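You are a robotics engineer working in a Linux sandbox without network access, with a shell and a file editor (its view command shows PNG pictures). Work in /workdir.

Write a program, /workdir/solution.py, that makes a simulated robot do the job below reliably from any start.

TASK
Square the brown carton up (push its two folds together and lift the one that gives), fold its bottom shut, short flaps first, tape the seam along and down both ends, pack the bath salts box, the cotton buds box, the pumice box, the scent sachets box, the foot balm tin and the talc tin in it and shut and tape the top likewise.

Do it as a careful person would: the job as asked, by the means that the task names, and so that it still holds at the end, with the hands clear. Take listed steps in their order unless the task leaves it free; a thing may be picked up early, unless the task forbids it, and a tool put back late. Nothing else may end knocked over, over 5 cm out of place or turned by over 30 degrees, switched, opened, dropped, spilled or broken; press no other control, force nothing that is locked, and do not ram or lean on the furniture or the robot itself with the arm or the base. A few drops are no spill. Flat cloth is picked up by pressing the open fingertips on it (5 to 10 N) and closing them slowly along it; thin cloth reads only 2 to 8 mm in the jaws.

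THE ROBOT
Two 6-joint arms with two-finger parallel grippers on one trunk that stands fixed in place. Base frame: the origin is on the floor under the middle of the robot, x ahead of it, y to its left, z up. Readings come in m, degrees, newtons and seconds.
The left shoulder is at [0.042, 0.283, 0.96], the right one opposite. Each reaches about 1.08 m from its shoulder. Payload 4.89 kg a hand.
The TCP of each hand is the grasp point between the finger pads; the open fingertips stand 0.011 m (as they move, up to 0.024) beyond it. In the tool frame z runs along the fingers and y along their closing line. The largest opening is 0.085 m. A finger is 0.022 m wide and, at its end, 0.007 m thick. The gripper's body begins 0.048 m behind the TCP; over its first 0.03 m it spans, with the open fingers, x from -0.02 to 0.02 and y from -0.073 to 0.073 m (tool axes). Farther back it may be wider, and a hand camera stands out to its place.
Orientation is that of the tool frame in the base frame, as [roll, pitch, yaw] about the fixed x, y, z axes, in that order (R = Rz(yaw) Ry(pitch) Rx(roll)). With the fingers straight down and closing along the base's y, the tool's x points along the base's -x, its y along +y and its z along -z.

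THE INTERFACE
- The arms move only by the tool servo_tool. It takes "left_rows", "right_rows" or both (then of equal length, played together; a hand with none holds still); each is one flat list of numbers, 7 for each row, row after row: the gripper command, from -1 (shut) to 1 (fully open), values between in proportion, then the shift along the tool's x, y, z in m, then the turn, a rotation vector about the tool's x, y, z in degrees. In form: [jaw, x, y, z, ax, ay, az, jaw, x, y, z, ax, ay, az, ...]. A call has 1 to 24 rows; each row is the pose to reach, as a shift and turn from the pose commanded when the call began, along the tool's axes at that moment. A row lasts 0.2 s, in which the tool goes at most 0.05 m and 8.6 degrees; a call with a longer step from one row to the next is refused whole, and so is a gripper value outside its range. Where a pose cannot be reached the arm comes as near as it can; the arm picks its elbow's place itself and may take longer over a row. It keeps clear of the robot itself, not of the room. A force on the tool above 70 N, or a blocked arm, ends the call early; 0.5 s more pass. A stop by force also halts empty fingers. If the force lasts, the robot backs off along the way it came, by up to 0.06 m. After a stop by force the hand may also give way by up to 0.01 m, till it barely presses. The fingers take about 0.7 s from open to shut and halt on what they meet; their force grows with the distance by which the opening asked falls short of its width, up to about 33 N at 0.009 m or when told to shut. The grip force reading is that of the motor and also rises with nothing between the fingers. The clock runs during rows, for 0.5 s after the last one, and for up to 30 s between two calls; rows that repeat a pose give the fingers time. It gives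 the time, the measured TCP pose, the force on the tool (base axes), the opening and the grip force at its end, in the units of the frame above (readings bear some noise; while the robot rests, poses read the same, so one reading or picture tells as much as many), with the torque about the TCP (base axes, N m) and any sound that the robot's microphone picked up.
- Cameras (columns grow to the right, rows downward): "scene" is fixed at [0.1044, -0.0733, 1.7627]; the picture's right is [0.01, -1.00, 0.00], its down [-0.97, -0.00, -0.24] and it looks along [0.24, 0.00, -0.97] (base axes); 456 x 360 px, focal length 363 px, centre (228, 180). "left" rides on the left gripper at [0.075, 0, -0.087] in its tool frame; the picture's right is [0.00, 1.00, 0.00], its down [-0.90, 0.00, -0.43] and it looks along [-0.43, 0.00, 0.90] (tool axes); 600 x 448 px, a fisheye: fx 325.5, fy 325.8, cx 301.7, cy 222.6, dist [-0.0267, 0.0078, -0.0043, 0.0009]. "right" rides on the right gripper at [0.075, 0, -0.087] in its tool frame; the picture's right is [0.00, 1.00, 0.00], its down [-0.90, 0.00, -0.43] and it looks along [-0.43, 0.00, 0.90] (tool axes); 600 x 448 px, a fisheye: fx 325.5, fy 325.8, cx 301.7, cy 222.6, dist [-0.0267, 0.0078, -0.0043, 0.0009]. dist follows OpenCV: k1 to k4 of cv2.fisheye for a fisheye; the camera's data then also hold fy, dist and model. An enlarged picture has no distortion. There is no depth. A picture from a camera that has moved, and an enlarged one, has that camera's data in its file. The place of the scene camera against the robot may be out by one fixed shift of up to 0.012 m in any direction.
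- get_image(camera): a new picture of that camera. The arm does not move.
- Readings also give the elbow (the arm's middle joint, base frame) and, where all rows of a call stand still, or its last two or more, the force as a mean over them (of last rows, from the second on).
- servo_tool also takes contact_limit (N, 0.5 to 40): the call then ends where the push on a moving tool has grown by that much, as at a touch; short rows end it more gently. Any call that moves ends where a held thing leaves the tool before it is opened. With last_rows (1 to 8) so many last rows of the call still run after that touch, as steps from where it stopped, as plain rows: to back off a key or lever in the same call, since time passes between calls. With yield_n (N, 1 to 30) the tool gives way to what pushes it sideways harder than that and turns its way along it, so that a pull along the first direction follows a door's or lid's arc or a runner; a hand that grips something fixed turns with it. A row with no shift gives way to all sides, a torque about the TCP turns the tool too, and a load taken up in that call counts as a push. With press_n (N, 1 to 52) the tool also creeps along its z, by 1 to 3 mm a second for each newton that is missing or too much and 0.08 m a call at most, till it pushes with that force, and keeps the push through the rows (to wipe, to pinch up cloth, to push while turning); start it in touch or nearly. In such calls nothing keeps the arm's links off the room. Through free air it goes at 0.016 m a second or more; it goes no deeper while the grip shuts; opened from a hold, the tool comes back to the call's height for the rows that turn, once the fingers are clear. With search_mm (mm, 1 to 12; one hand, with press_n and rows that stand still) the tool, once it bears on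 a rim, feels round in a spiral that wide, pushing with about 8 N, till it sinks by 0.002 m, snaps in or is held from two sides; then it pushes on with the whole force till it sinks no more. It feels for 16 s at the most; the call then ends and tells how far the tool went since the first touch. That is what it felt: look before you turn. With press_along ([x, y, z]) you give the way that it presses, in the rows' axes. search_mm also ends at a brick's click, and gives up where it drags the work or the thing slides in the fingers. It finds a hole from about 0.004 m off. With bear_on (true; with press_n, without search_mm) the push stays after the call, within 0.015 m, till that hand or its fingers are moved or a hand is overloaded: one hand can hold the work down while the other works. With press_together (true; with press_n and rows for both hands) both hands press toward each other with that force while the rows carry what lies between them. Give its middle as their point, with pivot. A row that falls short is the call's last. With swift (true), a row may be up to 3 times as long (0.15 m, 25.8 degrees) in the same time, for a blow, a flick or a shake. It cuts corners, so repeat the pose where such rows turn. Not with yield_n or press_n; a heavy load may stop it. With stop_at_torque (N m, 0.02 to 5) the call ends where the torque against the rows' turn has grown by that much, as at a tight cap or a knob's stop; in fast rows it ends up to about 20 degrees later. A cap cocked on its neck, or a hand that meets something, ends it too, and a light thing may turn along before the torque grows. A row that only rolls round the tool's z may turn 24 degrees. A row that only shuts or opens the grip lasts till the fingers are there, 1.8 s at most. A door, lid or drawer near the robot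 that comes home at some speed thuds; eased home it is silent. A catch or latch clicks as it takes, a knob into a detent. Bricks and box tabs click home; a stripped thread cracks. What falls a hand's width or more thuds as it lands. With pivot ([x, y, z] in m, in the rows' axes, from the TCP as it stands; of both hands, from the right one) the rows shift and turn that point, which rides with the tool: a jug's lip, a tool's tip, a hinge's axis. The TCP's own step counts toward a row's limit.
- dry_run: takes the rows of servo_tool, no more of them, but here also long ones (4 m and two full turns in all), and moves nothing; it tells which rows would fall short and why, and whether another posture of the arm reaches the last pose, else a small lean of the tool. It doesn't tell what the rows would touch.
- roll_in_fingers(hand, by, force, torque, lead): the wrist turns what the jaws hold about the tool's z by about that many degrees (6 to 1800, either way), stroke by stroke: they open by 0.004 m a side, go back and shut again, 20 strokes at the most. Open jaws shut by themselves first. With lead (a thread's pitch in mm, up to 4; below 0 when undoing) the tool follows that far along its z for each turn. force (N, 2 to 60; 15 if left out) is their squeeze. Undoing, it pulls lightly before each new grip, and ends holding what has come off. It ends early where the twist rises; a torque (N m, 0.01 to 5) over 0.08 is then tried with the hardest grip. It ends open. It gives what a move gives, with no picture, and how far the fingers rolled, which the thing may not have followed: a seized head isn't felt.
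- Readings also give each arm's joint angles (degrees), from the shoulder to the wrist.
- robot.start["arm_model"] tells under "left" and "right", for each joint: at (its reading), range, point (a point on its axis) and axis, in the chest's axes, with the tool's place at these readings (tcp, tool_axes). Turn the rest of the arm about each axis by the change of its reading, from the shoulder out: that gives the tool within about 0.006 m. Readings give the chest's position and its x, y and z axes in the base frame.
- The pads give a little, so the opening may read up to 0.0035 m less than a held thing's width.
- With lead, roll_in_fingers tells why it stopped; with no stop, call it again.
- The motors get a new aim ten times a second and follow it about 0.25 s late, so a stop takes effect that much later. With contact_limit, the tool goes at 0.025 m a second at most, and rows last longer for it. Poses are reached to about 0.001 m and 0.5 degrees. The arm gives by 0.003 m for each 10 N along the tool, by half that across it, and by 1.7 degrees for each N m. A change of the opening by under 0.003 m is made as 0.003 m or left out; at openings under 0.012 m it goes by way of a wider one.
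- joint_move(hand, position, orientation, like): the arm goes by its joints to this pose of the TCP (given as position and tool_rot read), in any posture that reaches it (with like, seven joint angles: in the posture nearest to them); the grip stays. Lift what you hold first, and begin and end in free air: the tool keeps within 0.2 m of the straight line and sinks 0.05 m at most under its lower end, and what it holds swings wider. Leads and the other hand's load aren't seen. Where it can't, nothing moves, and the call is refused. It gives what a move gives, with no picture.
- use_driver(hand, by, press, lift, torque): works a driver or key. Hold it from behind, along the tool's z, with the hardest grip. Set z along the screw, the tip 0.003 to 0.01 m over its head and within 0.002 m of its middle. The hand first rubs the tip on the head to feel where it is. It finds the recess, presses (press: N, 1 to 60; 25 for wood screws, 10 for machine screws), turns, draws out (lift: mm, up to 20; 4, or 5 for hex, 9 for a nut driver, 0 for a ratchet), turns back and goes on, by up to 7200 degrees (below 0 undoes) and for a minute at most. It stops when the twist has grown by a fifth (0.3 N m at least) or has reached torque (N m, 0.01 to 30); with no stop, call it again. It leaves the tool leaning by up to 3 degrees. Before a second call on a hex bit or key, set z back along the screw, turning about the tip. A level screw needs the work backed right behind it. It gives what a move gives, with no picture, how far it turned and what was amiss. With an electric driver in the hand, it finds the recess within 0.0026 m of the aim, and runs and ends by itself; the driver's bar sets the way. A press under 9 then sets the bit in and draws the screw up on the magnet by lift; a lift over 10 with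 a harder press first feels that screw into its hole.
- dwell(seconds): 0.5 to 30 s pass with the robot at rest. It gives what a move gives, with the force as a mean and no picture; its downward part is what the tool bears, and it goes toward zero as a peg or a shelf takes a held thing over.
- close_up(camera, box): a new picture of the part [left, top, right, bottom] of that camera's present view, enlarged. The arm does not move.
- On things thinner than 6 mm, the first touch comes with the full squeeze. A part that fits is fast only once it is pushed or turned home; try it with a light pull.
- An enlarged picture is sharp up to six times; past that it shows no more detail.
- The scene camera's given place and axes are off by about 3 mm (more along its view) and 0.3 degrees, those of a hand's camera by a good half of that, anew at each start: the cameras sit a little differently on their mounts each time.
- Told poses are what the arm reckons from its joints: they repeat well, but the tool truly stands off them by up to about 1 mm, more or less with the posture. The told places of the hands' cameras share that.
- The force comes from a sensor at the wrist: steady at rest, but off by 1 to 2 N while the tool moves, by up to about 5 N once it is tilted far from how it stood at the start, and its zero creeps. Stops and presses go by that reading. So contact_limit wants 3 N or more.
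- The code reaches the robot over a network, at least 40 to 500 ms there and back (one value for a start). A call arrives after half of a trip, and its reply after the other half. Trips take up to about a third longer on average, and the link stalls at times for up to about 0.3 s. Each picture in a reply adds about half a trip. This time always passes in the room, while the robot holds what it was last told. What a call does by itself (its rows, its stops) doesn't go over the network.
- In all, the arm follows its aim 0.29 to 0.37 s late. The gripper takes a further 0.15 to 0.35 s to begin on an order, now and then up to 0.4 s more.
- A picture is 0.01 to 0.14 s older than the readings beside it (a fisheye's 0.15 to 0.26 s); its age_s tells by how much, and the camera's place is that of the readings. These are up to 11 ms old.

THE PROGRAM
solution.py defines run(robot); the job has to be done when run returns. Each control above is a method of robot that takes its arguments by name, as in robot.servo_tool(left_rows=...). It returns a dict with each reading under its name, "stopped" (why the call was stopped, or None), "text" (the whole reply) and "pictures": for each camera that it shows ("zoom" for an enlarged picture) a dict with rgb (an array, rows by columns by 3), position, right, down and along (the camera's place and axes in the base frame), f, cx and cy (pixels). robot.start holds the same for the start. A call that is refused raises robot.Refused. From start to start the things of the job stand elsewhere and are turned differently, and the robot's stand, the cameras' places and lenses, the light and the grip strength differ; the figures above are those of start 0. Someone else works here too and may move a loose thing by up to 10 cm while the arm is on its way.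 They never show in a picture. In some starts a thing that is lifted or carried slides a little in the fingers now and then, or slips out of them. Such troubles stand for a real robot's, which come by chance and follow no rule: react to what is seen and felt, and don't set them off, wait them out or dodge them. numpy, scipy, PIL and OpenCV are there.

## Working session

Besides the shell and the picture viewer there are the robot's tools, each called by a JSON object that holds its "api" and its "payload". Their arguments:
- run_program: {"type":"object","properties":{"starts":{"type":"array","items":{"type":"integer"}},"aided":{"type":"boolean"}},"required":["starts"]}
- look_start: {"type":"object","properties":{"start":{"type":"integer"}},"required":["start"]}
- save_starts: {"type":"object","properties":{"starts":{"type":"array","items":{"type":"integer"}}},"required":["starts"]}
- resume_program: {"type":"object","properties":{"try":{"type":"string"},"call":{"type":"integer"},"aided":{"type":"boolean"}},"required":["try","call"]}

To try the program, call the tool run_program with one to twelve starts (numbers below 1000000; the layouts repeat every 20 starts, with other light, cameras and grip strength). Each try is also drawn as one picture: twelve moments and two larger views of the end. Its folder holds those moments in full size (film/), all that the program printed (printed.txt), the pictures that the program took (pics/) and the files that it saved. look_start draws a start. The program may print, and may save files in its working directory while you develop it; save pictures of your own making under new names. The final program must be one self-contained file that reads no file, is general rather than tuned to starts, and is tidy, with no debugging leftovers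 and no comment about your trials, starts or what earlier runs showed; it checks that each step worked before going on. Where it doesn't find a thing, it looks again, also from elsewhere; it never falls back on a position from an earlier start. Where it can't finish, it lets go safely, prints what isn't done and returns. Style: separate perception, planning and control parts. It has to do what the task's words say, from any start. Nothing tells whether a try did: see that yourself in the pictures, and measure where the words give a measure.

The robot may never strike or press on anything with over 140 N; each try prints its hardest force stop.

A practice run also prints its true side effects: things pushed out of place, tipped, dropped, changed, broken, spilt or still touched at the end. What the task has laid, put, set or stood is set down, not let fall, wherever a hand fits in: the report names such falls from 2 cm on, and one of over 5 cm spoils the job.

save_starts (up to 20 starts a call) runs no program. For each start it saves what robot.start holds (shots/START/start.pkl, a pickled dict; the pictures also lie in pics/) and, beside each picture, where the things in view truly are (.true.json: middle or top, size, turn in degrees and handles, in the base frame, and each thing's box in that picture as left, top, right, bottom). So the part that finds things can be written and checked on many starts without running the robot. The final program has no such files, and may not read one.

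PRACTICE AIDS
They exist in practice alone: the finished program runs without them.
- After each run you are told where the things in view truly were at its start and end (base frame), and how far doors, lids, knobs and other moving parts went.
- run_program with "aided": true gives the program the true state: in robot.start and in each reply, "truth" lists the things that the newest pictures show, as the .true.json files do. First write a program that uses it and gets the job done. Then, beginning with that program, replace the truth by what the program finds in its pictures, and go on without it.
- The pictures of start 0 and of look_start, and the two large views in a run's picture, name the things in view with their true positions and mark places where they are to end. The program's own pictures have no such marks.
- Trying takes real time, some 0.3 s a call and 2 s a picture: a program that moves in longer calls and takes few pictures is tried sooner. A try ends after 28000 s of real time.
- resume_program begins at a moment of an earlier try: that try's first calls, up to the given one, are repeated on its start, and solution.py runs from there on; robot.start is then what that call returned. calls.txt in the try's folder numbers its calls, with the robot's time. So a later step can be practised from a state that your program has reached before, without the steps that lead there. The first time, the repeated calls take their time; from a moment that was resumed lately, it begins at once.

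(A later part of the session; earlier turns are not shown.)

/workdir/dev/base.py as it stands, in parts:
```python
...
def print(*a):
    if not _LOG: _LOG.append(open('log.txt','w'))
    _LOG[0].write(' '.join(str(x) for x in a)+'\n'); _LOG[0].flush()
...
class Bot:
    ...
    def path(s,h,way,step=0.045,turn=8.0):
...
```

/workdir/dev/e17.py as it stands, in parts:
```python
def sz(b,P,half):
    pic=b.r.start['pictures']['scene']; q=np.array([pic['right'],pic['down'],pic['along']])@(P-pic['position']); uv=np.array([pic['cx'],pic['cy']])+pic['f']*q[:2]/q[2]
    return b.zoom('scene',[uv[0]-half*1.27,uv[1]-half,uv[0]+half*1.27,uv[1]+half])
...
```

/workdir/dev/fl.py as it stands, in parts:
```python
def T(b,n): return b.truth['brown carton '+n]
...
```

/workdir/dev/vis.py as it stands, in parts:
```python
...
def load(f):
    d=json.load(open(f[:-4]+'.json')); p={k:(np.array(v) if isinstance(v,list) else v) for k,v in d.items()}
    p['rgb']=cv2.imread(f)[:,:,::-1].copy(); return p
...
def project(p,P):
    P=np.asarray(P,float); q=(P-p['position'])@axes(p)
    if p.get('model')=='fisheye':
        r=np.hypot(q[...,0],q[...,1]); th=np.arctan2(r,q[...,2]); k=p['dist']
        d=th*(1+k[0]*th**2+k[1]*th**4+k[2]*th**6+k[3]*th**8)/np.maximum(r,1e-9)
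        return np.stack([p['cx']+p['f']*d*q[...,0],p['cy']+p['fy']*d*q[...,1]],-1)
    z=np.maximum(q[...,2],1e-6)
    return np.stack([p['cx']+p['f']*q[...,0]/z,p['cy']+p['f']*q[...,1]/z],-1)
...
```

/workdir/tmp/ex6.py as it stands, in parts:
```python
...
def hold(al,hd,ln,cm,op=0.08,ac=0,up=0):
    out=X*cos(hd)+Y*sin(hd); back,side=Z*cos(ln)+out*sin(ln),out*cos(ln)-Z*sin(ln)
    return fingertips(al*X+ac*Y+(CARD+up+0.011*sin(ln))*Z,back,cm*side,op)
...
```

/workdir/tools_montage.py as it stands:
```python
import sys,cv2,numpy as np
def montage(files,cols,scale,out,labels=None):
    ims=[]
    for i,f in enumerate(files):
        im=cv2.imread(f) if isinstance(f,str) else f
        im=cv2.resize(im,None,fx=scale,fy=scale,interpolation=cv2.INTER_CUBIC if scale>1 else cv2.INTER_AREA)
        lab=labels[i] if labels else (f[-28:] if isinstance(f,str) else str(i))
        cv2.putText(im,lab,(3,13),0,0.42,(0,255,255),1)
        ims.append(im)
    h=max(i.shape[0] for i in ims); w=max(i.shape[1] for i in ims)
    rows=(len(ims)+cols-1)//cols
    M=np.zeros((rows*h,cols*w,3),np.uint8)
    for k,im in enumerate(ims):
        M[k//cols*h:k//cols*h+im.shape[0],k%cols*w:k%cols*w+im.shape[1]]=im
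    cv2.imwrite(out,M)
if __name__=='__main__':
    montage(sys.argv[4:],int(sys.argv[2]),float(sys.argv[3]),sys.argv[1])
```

```bash
cd /workdir && ls runs/033_start5/pics runs/032_start5/pics | head -60; python3 - <<'E'
import sys; sys.path.insert(0,'dev')
from vis import *
from tools_montage import montage
ims=[]
for k in (0,3,8):
    p=load(f'shots/{k}/pics/000_scene.png'); uv=project(p,[-0.063,0,0.805]); print(uv,p['position'])
    x,y=int(uv[0]),int(uv[1]); im=cv2.copyMakeBorder(p['rgb'],80,80,80,80,0)[y:y+160,x:x+160,::-1]
    ims.append(cv2.resize((np.clip(im/255.,0,1)**0.5*255).astype(np.uint8),(448,448)))
import glob
f=sorted(glob.glob('runs/033_start5/pics/*left.png'))
montage(ims+f[-3:],3,1,'tmp/m.png')
E
```

```text
runs/032_start5/pics:
159_scene.json
159_scene.png
202_zoom.json
202_zoom.png
203_zoom.json
203_zoom.png
204_scene.json
204_scene.png

runs/033_start5/pics:
000_left.json
000_left.png
000_right.json
000_right.png
000_scene.json
000_scene.png
006_zoom.json
006_zoom.png
010_zoom.json
010_zoom.png
013_zoom.json
013_zoom.png
017_zoom.json
017_zoom.png
020_scene.json
020_scene.png
022_left.json
022_left.png
026_left.json
026_left.png
028_left.json
028_left.png
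[197.7213 340.4852] [ 0.1044 -0.0733  1.7627]
[ 95.0504 338.7704] [ 0.2239 -0.1655  1.7362]
[120.1235 324.1106] [ 0.2637 -0.0486  1.7138]
```

View /workdir/tmp/m.png

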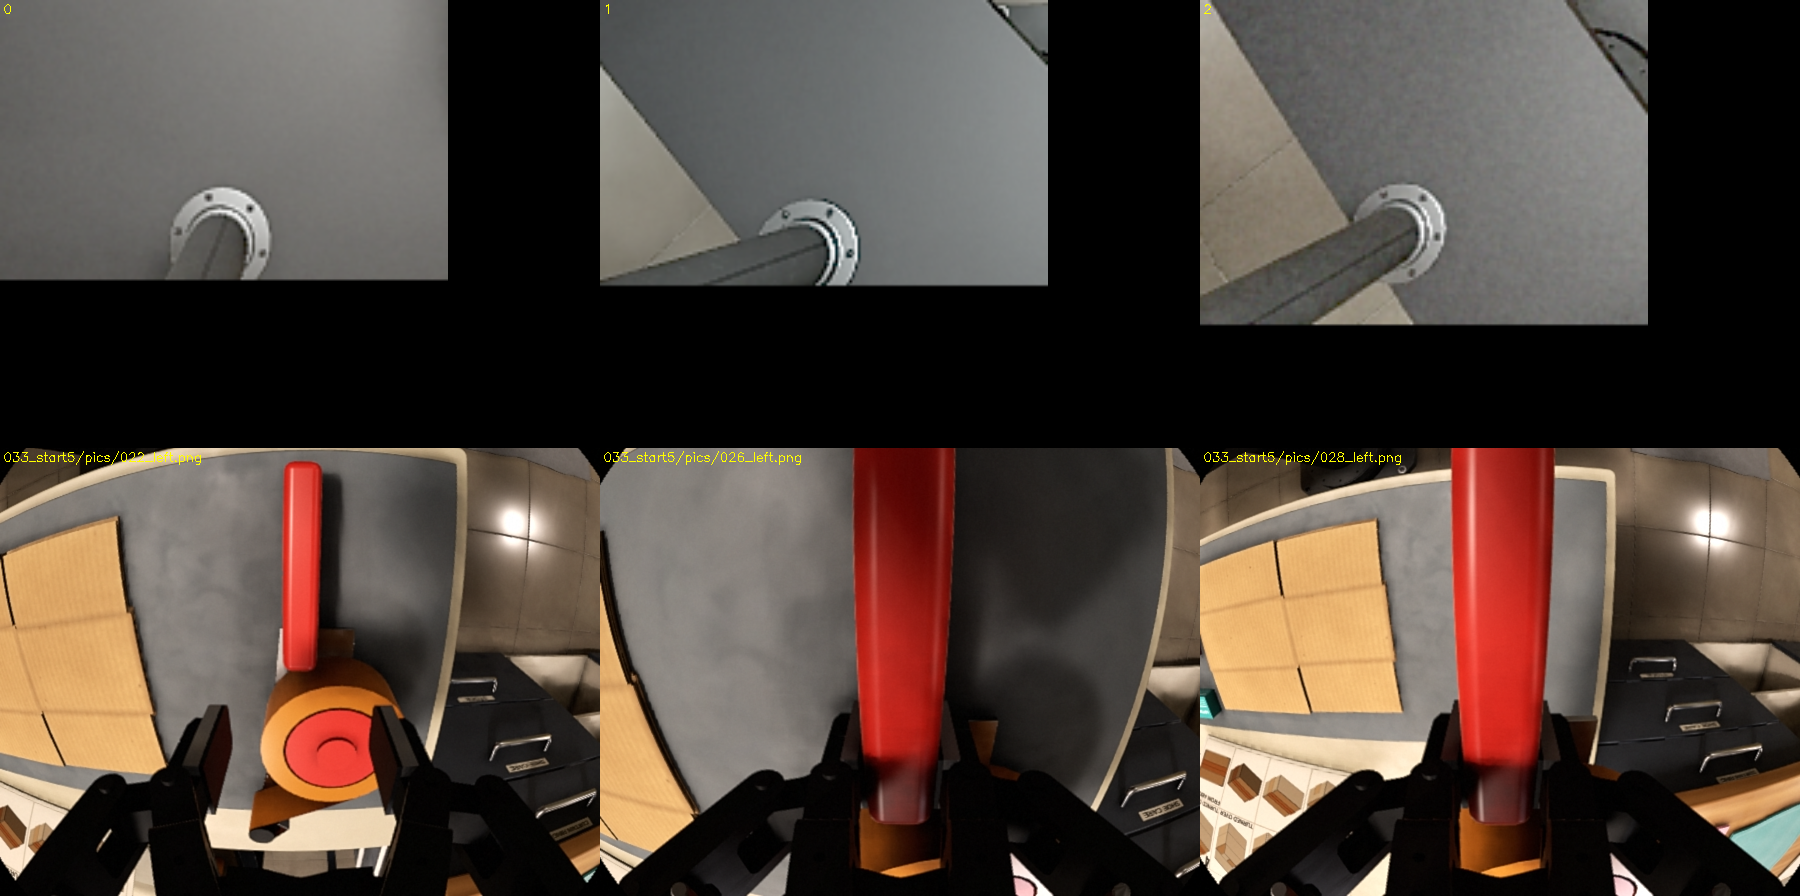

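```bash
cd /workdir
grep -v MSG runs/032_start5/log.txt | cut -c1-200 | head -40; grep MSG runs/032_start5/log.txt | sort | uniq -c; grep -v MSG runs/012_start5/log.txt | cut -c1-260 | tail -22
```

```text
bear r [398.0 268.9 946.4] e [0.0 0.0 0.0] 0.0 F [-0.7 0.5 17.0] T [-0.07 0.11 0.04] o42.8 4.4
free cmd [-140.    0.  -56.] is [-138.9   -1.7  -55.1] F [0. 0. 0.] M 0.0 R [-0.  -0.1 23. ] o 0.0221
press cmd [-121.     0.   -50.1] is [-124.3   -1.8  -52.9] F [-7.1  0.8 -0.1] M 0.76 R [ 0.7 -0.2 23.2] o 0.0221
wall cmd [-121.     0.     0.9] is [-123.9   -1.    -1.9] F [-4.8  0.8 -1.2] M 0.67 R [ 1.3  0.1 22.9] o 0.0221
over cmd [-114.4    0.     9.7] is [-110.9   -1.7   14.6] F [-3.3  0.6 10. ] M -0.46 R [ 0.5  0.  23.1] o 0.0221
top cmd [-66.4  -0.    9.7] is [-61.6  -1.4  14.6] F [-1.3  0.1  7.2] M -0.66 R [ 0.1 -0.1 23.1] o 0.0221
STOP stopped in row 3 (right hand): the held thing left the tool; the comma
left it cmd [-61.3  -1.   14.6] is [-61.3  -1.   14.6] F [-0.2  0.2 -0.2] M -0.22 R [-0.4  0.4  0.4] o 0.0221
bear r [326.3 180.1 945.6] e [0.0 0.0 0.0] 0.0 F [1.4 1.6 23.5] T [-0.03 -0.24 -0.13] o21.6 0.0
held cmd [-61.3  -1.   14.6] is [-61.5  -1.5  15. ] F [-0.2  0.1 -0.4] M -0.19 R [-1.4  1.6 23.5] o 0.0221
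top cmd [13.6 -0.   9.7] is [17.2 -1.6 14.2] F [-0.9  0.6  9.8] M -0.81 R [-2.   0.7 23.6] o 0.0221
top cmd [99.6 -0.   9.7] is [103.4  -2.1  14. ] F [-0.9  0.2  9.7] M -0.85 R [-1.7  0.9 23.4] o 0.0221
over cmd [118.1   0.   -2.1] is [126.   -0.8  -9.2] F [ 9.5 -0.1  0.9] M -1.46 R [-2.9  0.5 23.9] o 0.0223
wall cmd [118.1   0.  -24.1] is [125.5  -0.9 -31. ] F [9.2 0.3 0.9] M -1.43 R [-3.3  0.6 23.8] o 0.0223
wall cmd [118.1   0.  -50.1] is [125.1  -1.1 -56.7] F [ 8.9 -0.2  1.3] M -1.44 R [-3.6  0.9 23.7] o 0.0223
off cmd [128.  -0. -56.] is [128.2   0.2 -56.4] F [ 0.3  0.4 -0.4] M -0.53 R [-3.3  0.6 23.7] o 0.0223
tilt cmd [132.  -0. -76.] is [131.6  -1.8 -75.1] F [ 0.8  0.3 -0.3] M -0.49 R [-2.8  0.9 23.8] o 0.0221
tilt cmd [144.  -0. -76.] is [144.   -0.7 -76.1] F [ 0.5 -0.1 -0.2] M -0.47 R [-2.2  0.9 23.1] o 0.0221
out cmd [164.   0. -76.] is [163.7  -1.7 -76.1] F [-0.1  0.5 -0.4] M -0.46 R [-3.2  0.6 23.6] o 0.0221
out cmd [184.   0. -76.] is [183.9  -0.9 -75.9] F [-0.   0.5 -0.3] M -0.45 R [-3.2  0.3 23.6] o 0.0221
out cmd [204.   0. -76.] is [203.9  -1.6 -75.7] F [-0.2  0.2 -0.3] M -0.45 R [-3.   0.6 23.5] o 0.0221
out cmd [224.  -0. -76.] is [223.2  -2.1 -75.9] F [-0.   0.6  0. ] M -0.45 R [-2.9  0.1 23.8] o 0.0221
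STOP short
A
B
C [-33.5, 23.0, 0.0, 75.2, 9.4, 116.8, -18.0]
D [-42.2, -20.4, 0.0, 116.3, 95.8, 90.2, -44.3]
STOP stopped in row 1 (left hand): the force on the tool changed by as much
down l [402.6 500.5 777.1] e [0.0 0.0 0.0] 0.0 F [-0.3 0.3 -2.6] T [-0.05 0.21 -0.02] o21.6 37.9
    
      8   MSG hardest press of base, trunk or arm so far: 33 N
      6   MSG heard: rip
      2   MSG heard: rip, rip
      1   MSG heard: snap
      1   MSG right hand out of reach, approached as far as the arm can: row 1 (row 1: the arm would meet the other arm; short by 0.023 m and 0.0 degrees)
      1   MSG the left forearm leant on something, up to 30 N
      1   MSG the left forearm leant on something, up to 33 N
    C=([0.445, 0.281, 0.75], -90.0, 0) kw=111.8 i=([0.4, 0.281, 0.826], -90.0, None) lBf=0.0 ltf=0.0 lw=68.2 rBf=-0.0 rtf=-0.0 rw=68.2
centre [0.445  0.253  0.8215]
q ready l [441.5 420.6 891.3] e [2.7 -1.3 61.1] 0.8 F [-1.6 -0.9 -0.6] T [0.01 -0.29 0.15] o55.2 0.1
q ready r [439.3 74.7 870.5] e [0.5 0.6 40.3] 0.3 F [0.0 0.3 1.2] T [-0.09 0.11 -0.06] o55.2 0.2
touch [-1.3  9.3  1.4] [ 1.6 -8.8  2.9]
squeeze [-2.9 16.   1. ] [  2.3 -14.3   3.2]
    kBf=0.0 ktf=0.0 kw=102.5 lBf=0.0 ltf=0.0 lw=77.5 rBf=-0.0 rtf=-0.0 rw=77.5
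turned [ 0.5 10.6  0.7] [ 0.3 -7.5 -2. ]
    C=([0.319, 0.266, 0.935], -86.0, 89) kBf=0.0 kw=100.4 i=([0.395, 0.267, 0.981], -86.0, None) lBf=0.0 ltf=0.0 lw=79.6 rBf=-0.0 rtf=-0.0 rw=79.6
down [ 1.1 10.9  1. ] [ 0.3 -6.9 -1.8]
    C=([0.322, 0.272, 0.874], -83.0, 90) kBf=0.0 kw=105.5 i=([0.398, 0.281, 0.919], -83.0, None) lBf=0.6 ltf=0.0 lw=74.5 rBf=-0.0 rtf=-0.0 rw=74.5
{'name': 'brown carton', 'centre': [0.322, 0.272, 0.874], 'size': [0.22, 0.101, 0.004], 'yaw': -83.0, 'tilt': 90, 'foot_top_z': [0.824, 0.925]}
{'name': 'brown carton inside', 'top': [0.398, 0.281, 0.919], 'size': [0.208, 0.138], 'yaw': -83.0}
{'name': 'brown carton right bottom flap', 'centre': [0.411, 0.15, 0.959], 'handles': [[0.387, 0.153, 0.989]], 'moves': 'turns', 'axis': [-0.99, 0.15, 0.0], 'pivot': [0.411, 0.15, 0.921], 'now': -0.0, 'shut_open': [90.0, 0.0]}
{'name': 'brown carton left bottom flap', 'centre': [0.386, 0.371, 0.959], 'handles': [[0.409, 0.367, 0.989]], 'moves': 'turns', 'axis': [0.99, -0.15, 0.0], 'pivot': [0.386, 0.372, 0.921], 'now': 0.6, 'shut_open': [90.0, 0.0]}
{'name': 'brown carton right wall', 'centre': [0.411, 0.15, 0.874], 'moves': 'turns', 'axis': [0.0, 0.0, 1.0], 'pivot': [0.337, 0.163, 0.874], 'now': 74.5, 'shut_open': [90.0, 0.0]}
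{'name': 'brown carton left wall', 'centre': [0.386, 0.372, 0.874], 'moves': 'turns', 'axis': [0.0, 0.0, 1.0], 'pivot': [0.46, 0.359, 0.874], 'now': 74.5, 'shut_open': [90.0, 0.0]}
{'name': 'brown carton right top flap', 'centre': [0.411, 0.15, 0.79], 'handles': [[0.411, 0.15, 0.76]], 'moves': 'turns', 'axis': [0.99, -0.15, 0.0], 'pivot': [0.411, 0.15, 0.828], 'now': -0.0, 'shut_open': [90.0, 0.0]}
{'name': 'brown carton back bottom flap', 'centre': [0.474, 0.25, 0.963], 'handles': [[0.478, 0.214, 0.993]], 'moves': 'turns', 'axis': [0.12, -0.99, 0.0], 'pivot': [0.474, 0.25, 0.925], 'now': 0.0, 'shut_open': [90.0, 0.0]}
{'name': 'brown carton back wall', 'centre': [0.474, 0.25, 0.874], 'moves': 'turns', 'axis': [0.0, 0.0, 1.0], 'pivot': [0.485, 0.14, 0.874], 'now': 105.5, 'shut_open': [90.0, 0.0]}
{'name': 'brown carton left top flap', 'centre': [0.386, 0.372, 0.79], 'handles': [[0.386, 0.372, 0.76]], 'moves': 'turns', 'axis': [-0.99, 0.15, 0.0], 'pivot': [0.386, 0.372, 0.828], 'now': 0.0, 'shut_open': [90.0, 0.0]}
{'name': 'brown carton front bottom flap', 'centre': [0.322, 0.272, 0.963], 'handles': [[0.318, 0.307, 0.993]], 'moves': 'turns', 'axis': [-0.12, 0.99, 0.0], 'pivot': [0.322, 0.272, 0.925], 'now': 0.0, 'shut_open': [90.0, 0.0]}
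```

```bash
cd /workdir && python3 - <<'E'
import json
L=json.load(open('tmp/layouts.json'))
for n,v in L['0'].items(): print(n,{k:x for k,x in v.items() if k not in('box','name')})
E
cat runs/032_start5/calls.txt | tail -3; ls runs/032_start5
```

```text
brown carton {'centre': [0.395, 0.16, 0.75], 'size': [0.22, 0.101, 0.004], 'yaw': -90.0, 'tilt': 0, 'foot_top_z': [0.748, 0.751]}
bath salts box {'centre': [0.402, -0.156, 0.766], 'size': [0.078, 0.05, 0.036], 'yaw': 8.0, 'tilt': 0, 'foot_top_z': [0.748, 0.784]}
brown carton inside {'top': [0.35, 0.16, 0.826], 'size': [0.208, 0.138], 'yaw': -90.0}
cotton buds box {'centre': [0.517, -0.175, 0.764], 'size': [0.072, 0.046, 0.032], 'yaw': -55.0, 'tilt': 0, 'foot_top_z': [0.748, 0.78]}
pumice box {'centre': [0.257, -0.283, 0.762], 'size': [0.07, 0.044, 0.028], 'yaw': -91.0, 'tilt': 0, 'foot_top_z': [0.748, 0.776]}
scent sachets box {'centre': [0.416, -0.312, 0.763], 'size': [0.064, 0.048, 0.03], 'yaw': -7.0, 'tilt': 0, 'foot_top_z': [0.748, 0.778]}
foot balm tin {'centre': [0.334, -0.293, 0.763], 'size': [0.05, 0.05, 0.03], 'yaw': -70.0, 'tilt': 0, 'foot_top_z': [0.748, 0.778]}
talc tin {'centre': [0.291, -0.203, 0.767], 'size': [0.044, 0.044, 0.038], 'yaw': 19.0, 'tilt': 0, 'foot_top_z': [0.748, 0.786]}
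brown carton left top flap {'centre': [0.48, 0.195, 0.756], 'handles': [[0.51, 0.195, 0.756]], 'moves': 'turns', 'axis': [0.0, 1.0, -0.03], 'pivot': [0.442, 0.195, 0.756], 'now': 0.0, 'shut_open': [90.0, 0.0]}
brown carton front top flap {'centre': [0.484, 0.16, 0.75], 'handles': [[0.514, 0.16, 0.75]], 'moves': 'turns', 'axis': [0.0, -1.0, 0.0], 'pivot': [0.446, 0.16, 0.75], 'now': 0.0, 'shut_open': [90.0, 0.0]}
carton leaflet {'centre': [0.724, -0.064, 0.873], 'size': [0.42, 0.193, 0.265], 'yaw': -88.0, 'tilt': 0, 'foot_top_z': [0.74, 1.005]}
brown carton back top flap {'centre': [0.484, 0.01, 0.759], 'handles': [[0.514, 0.01, 0.759]], 'moves': 'turns', 'axis': [0.0, 1.0, 0.0], 'pivot': [0.446, 0.01, 0.759], 'now': 0.0, 'shut_open': [90.0, 0.0]}
brown carton left wall {'centre': [0.395, 0.195, 0.756], 'moves': 'turns', 'axis': [-1.0, 0.0, 0.0], 'pivot': [0.395, 0.12, 0.757], 'now': 2.0, 'shut_open': [90.0, 0.0]}
packing board {'centre': [0.405, 0.095, 0.744], 'size': [0.86, 0.34, 0.008], 'yaw': -90.0, 'tilt': 0, 'foot_top_z': [0.74, 0.748]}
brown carton right top flap {'centre': [0.48, -0.025, 0.752], 'handles': [[0.51, -0.025, 0.752]], 'moves': 'turns', 'axis': [0.0, -1.0, 0.03], 'pivot': [0.442, -0.025, 0.752], 'now': -0.0, 'shut_open': [90.0, 0.0]}
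red tape gun {'centre': [0.406, 0.422, 0.777], 'size': [0.307, 0.125, 0.058], 'yaw': -2.0, 'tilt': 0, 'foot_top_z': [0.748, 0.806], 'handles': [[0.312, 0.408, 0.777]]}
165 250.8 s close_up
166 251.0 s close_up
167 251.3 s get_image
calls.txt
film
film.png
log.txt
pics
printed.txt
solution.py
```

```bash
cd /workdir && cat > tmp/col.py <<'E'
import sys; sys.path.insert(0,'dev')
from vis import *
import glob,collections
L=json.load(open('tmp/layouts.json')); S=collections.defaultdict(list)
def chroma(c):
    c=np.asarray(c,float); s=c.sum(-1)+12; a=(2*c[...,0]-c[...,1]-c[...,2])/2/s; b=(c[...,1]-c[...,2])*0.866/s
    return np.degrees(np.arctan2(b,a))%360,np.hypot(a,b),c.mean(-1)
for k in range(20):
  for cam in ('scene','left','right'):
    f=f'shots/{k}/pics/000_{cam}.png'; p=load(f); T=json.load(open(f[:-4]+'.true.json')); T=T if isinstance(T,list) else T.get('things',T)
    for t in T:
        n=t['name']
        if 'size' not in t or 'centre' not in t: continue
        c=np.array(t['centre']); a=np.radians(t['yaw']); u=np.array([np.cos(a),np.sin(a),0]); v=np.array([-u[1],u[0],0]); sz=t['size']
        if n=='red tape gun': P=[c+u*x-v*0.0165+[0,0,0.015] for x in np.linspace(-0.14,-0.05,20)]
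        elif n=='carton leaflet': continue
        elif n=='packing board': P=[c+u*x+v*y for x in np.linspace(-.4,.4,20) for y in (-.155,.155)]
        else: P=[c+u*x*sz[0]+v*y*sz[1]+[0,0,sz[2]/2] for x in np.linspace(-.3,.3,7) for y in np.linspace(-.3,.3,7)]
        uv=project(p,np.array(P)).astype(int); h,w=p['rgb'].shape[:2]; uv=uv[(uv[:,0]>=0)&(uv[:,0]<w)&(uv[:,1]>=0)&(uv[:,1]<h)]
        if len(uv)<len(P)*0.8: continue
        col=np.median(p['rgb'][uv[:,1],uv[:,0]],0); S[n].append((k,cam[0])+tuple(chroma(col)))
for n,v in S.items():
    print(n,' '.join('%d%s:%.0f/%.2f/%.0f'%x for x in v))
E
python3 tmp/col.py
```

```text
brown carton 0s:37/0.20/129 1s:38/0.15/170 3s:40/0.16/145 4s:33/0.20/133 4l:33/0.19/138 4r:32/0.20/150 5s:33/0.20/163 5r:37/0.17/168 9s:34/0.21/151 9l:35/0.20/146 12s:34/0.19/155 12r:35/0.19/153 13s:38/0.16/148 19s:40/0.16/165 19r:39/0.14/191
bath salts box 0s:278/0.07/182 1s:271/0.10/132 1r:272/0.11/128 2s:261/0.07/176 3s:256/0.12/156 4s:268/0.13/135 4r:285/0.07/184 5s:280/0.12/100 5r:275/0.12/103 6s:280/0.09/190 6r:300/0.00/255 7s:266/0.13/136 7r:274/0.09/173 8s:275/0.09/109 8r:276/0.12/93 9s:287/0.10/103 9r:285/0.11/101 10s:272/0.10/150 10r:270/0.06/207 11s:12/0.04/59 11r:281/0.12/135 12s:272/0.12/152 12r:271/0.09/210 13s:265/0.12/144 13r:194/0.01/252 14s:274/0.11/156 14r:263/0.10/162 15s:254/0.06/193 16s:275/0.10/110 16r:273/0.07/210 17s:258/0.13/135 17r:262/0.11/162 18s:284/0.09/151 18r:279/0.09/219 19s:267/0.12/141 19r:268/0.12/139
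cotton buds box 0s:175/0.17/137 0r:182/0.19/158 1s:179/0.14/184 1r:177/0.18/162 2s:178/0.16/162 2l:178/0.15/178 2r:180/0.08/235 3s:181/0.22/154 3l:174/0.15/166 3r:176/0.21/160 4s:179/0.15/171 4r:175/0.13/169 5s:173/0.16/165 5r:174/0.14/183 6s:175/0.10/227 6r:180/0.00/255 7s:181/0.21/141 7l:174/0.15/144 7r:173/0.12/199 8s:176/0.21/117 8l:174/0.18/112 8r:177/0.20/118 9s:171/0.15/160 9l:174/0.16/165 9r:176/0.17/154 10s:176/0.19/128 10r:177/0.17/179 11s:173/0.16/103 11l:175/0.19/126 11r:175/0.12/144 12s:176/0.19/105 12r:175/0.22/107 13s:181/0.17/165 13r:182/0.17/163 14s:176/0.21/150 14r:182/0.16/169 15s:184/0.18/150 15r:185/0.20/199 16s:176/0.12/183 16l:176/0.14/182 16r:177/0.08/214 17s:183/0.16/156 17l:181/0.15/169 17r:181/0.15/177 18s:178/0.19/135 18l:178/0.14/159 18r:178/0.16/214 19s:178/0.16/189 19l:175/0.14/204 19r:177/0.17/193
pumice box 0s:31/0.23/137 1s:35/0.18/189 1r:45/0.04/227 2s:32/0.17/190 3s:42/0.10/217 4s:27/0.18/169 4r:34/0.21/189 5s:41/0.21/191 5r:42/0.15/208 6s:42/0.13/213 6l:46/0.14/211 7s:32/0.18/190 7l:36/0.21/168 7r:60/0.01/254 8s:32/0.22/170 8r:32/0.03/227 9s:27/0.32/122 9r:30/0.27/137 10s:34/0.22/163 10r:0/0.00/255 11s:22/0.25/125 11r:27/0.29/137 12s:37/0.18/198 12r:41/0.18/198 13s:39/0.22/163 14s:34/0.24/170 15s:42/0.17/181 15r:79/0.00/254 16s:31/0.24/159 16r:32/0.31/148 17s:37/0.21/162 18s:39/0.19/191 18r:60/0.01/252 19s:37/0.22/187 19r:54/0.01/252
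scent sachets box 0s:353/0.09/175 1s:343/0.04/235 1r:353/0.04/216 2s:350/0.08/208 2l:351/0.08/199 3s:336/0.07/204 3l:356/0.10/188 3r:353/0.08/215 4s:352/0.12/172 4r:353/0.12/184 5s:354/0.05/226 5r:358/0.04/233 6s:347/0.04/235 6l:345/0.03/238 6r:0/0.00/255 7s:335/0.06/226 7l:355/0.07/193 7r:356/0.04/236 8s:350/0.07/219 8l:353/0.08/181 8r:349/0.07/205 9s:355/0.10/203 9l:358/0.08/204 9r:355/0.08/211 10s:349/0.09/182 10l:348/0.08/221 10r:347/0.05/232 11s:353/0.12/178 11l:354/0.12/183 11r:357/0.11/183 12s:347/0.08/214 12r:0/0.00/255 13s:341/0.07/200 14s:353/0.09/191 14r:215/0.02/235 15s:329/0.05/186 15l:336/0.06/230 15r:297/0.02/247 16s:355/0.11/174 16r:352/0.09/211 17s:334/0.06/200 17l:349/0.06/198 17r:341/0.05/229 18s:355/0.09/193 18l:351/0.08/194 18r:328/0.02/243 19s:343/0.04/229 19l:351/0.04/237 19r:342/0.02/246
foot balm tin 0s:121/0.20/107 1s:122/0.11/183 2s:114/0.03/227 3s:138/0.09/184 4s:120/0.24/70 4r:117/0.25/80 5s:114/0.15/161 5r:60/0.01/252 6s:115/0.09/201 7s:124/0.13/176 7l:119/0.20/120 8s:125/0.04/232 9s:119/0.21/132 10s:123/0.23/107 11s:121/0.17/146 11r:116/0.12/169 12s:122/0.08/194 13s:127/0.21/117 14s:112/0.03/226 15s:138/0.20/120 16s:122/0.22/110 16r:123/0.17/150 17s:134/0.16/143 17l:0/0.00/0 18s:121/0.17/132 18l:120/0.08/0 19s:126/0.18/167
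talc tin 0s:213/0.17/141 1s:207/0.02/245 2s:0/0.00/254 3s:211/0.21/163 4s:215/0.13/171 4r:218/0.08/201 5s:213/0.07/212 6s:180/0.00/255 6l:206/0.21/178 6r:202/0.19/195 7s:212/0.06/231 7l:212/0.28/115 8s:180/0.00/254 8l:214/0.24/121 9s:218/0.21/131 10s:214/0.23/122 10r:212/0.27/148 11s:212/0.13/180 11l:211/0.23/168 11r:224/0.04/222 12s:220/0.07/217 13s:37/0.02/145 14s:209/0.15/160 15s:213/0.28/129 15r:202/0.23/186 16s:212/0.24/142 16r:210/0.12/199 17s:212/0.11/173 18s:218/0.07/185 19s:208/0.24/163
packing board 0s:90/0.01/101 1s:120/0.01/130 2s:202/0.01/116 2l:182/0.03/114 3s:185/0.04/95 6s:60/0.01/135 6l:161/0.01/160 6r:0/0.00/153 8s:145/0.01/97 14s:134/0.01/100 14r:188/0.02/97 15s:214/0.07/95 16s:163/0.01/124 16l:60/0.00/147 17s:60/0.01/84 18s:12/0.01/100 19s:192/0.02/131
red tape gun 0s:3/0.35/118 1s:5/0.13/201 3s:3/0.40/91 4s:3/0.34/118 4l:3/0.51/117 5s:4/0.27/164 8s:3/0.36/132 11s:30/0.01/110 12s:2/0.54/84 13s:3/0.56/62 14s:4/0.55/50 14l:4/0.42/137 14r:3/0.37/118 16s:4/0.49/108 16l:4/0.49/115 17s:2/0.35/96 18s:3/0.47/102
```

```bash
cd /workdir && python3 tools_montage.py tmp/m.png 3 1 shots/{6,12,15,19,13,8}/pics/000_right.png
```

```text
(no output)
```

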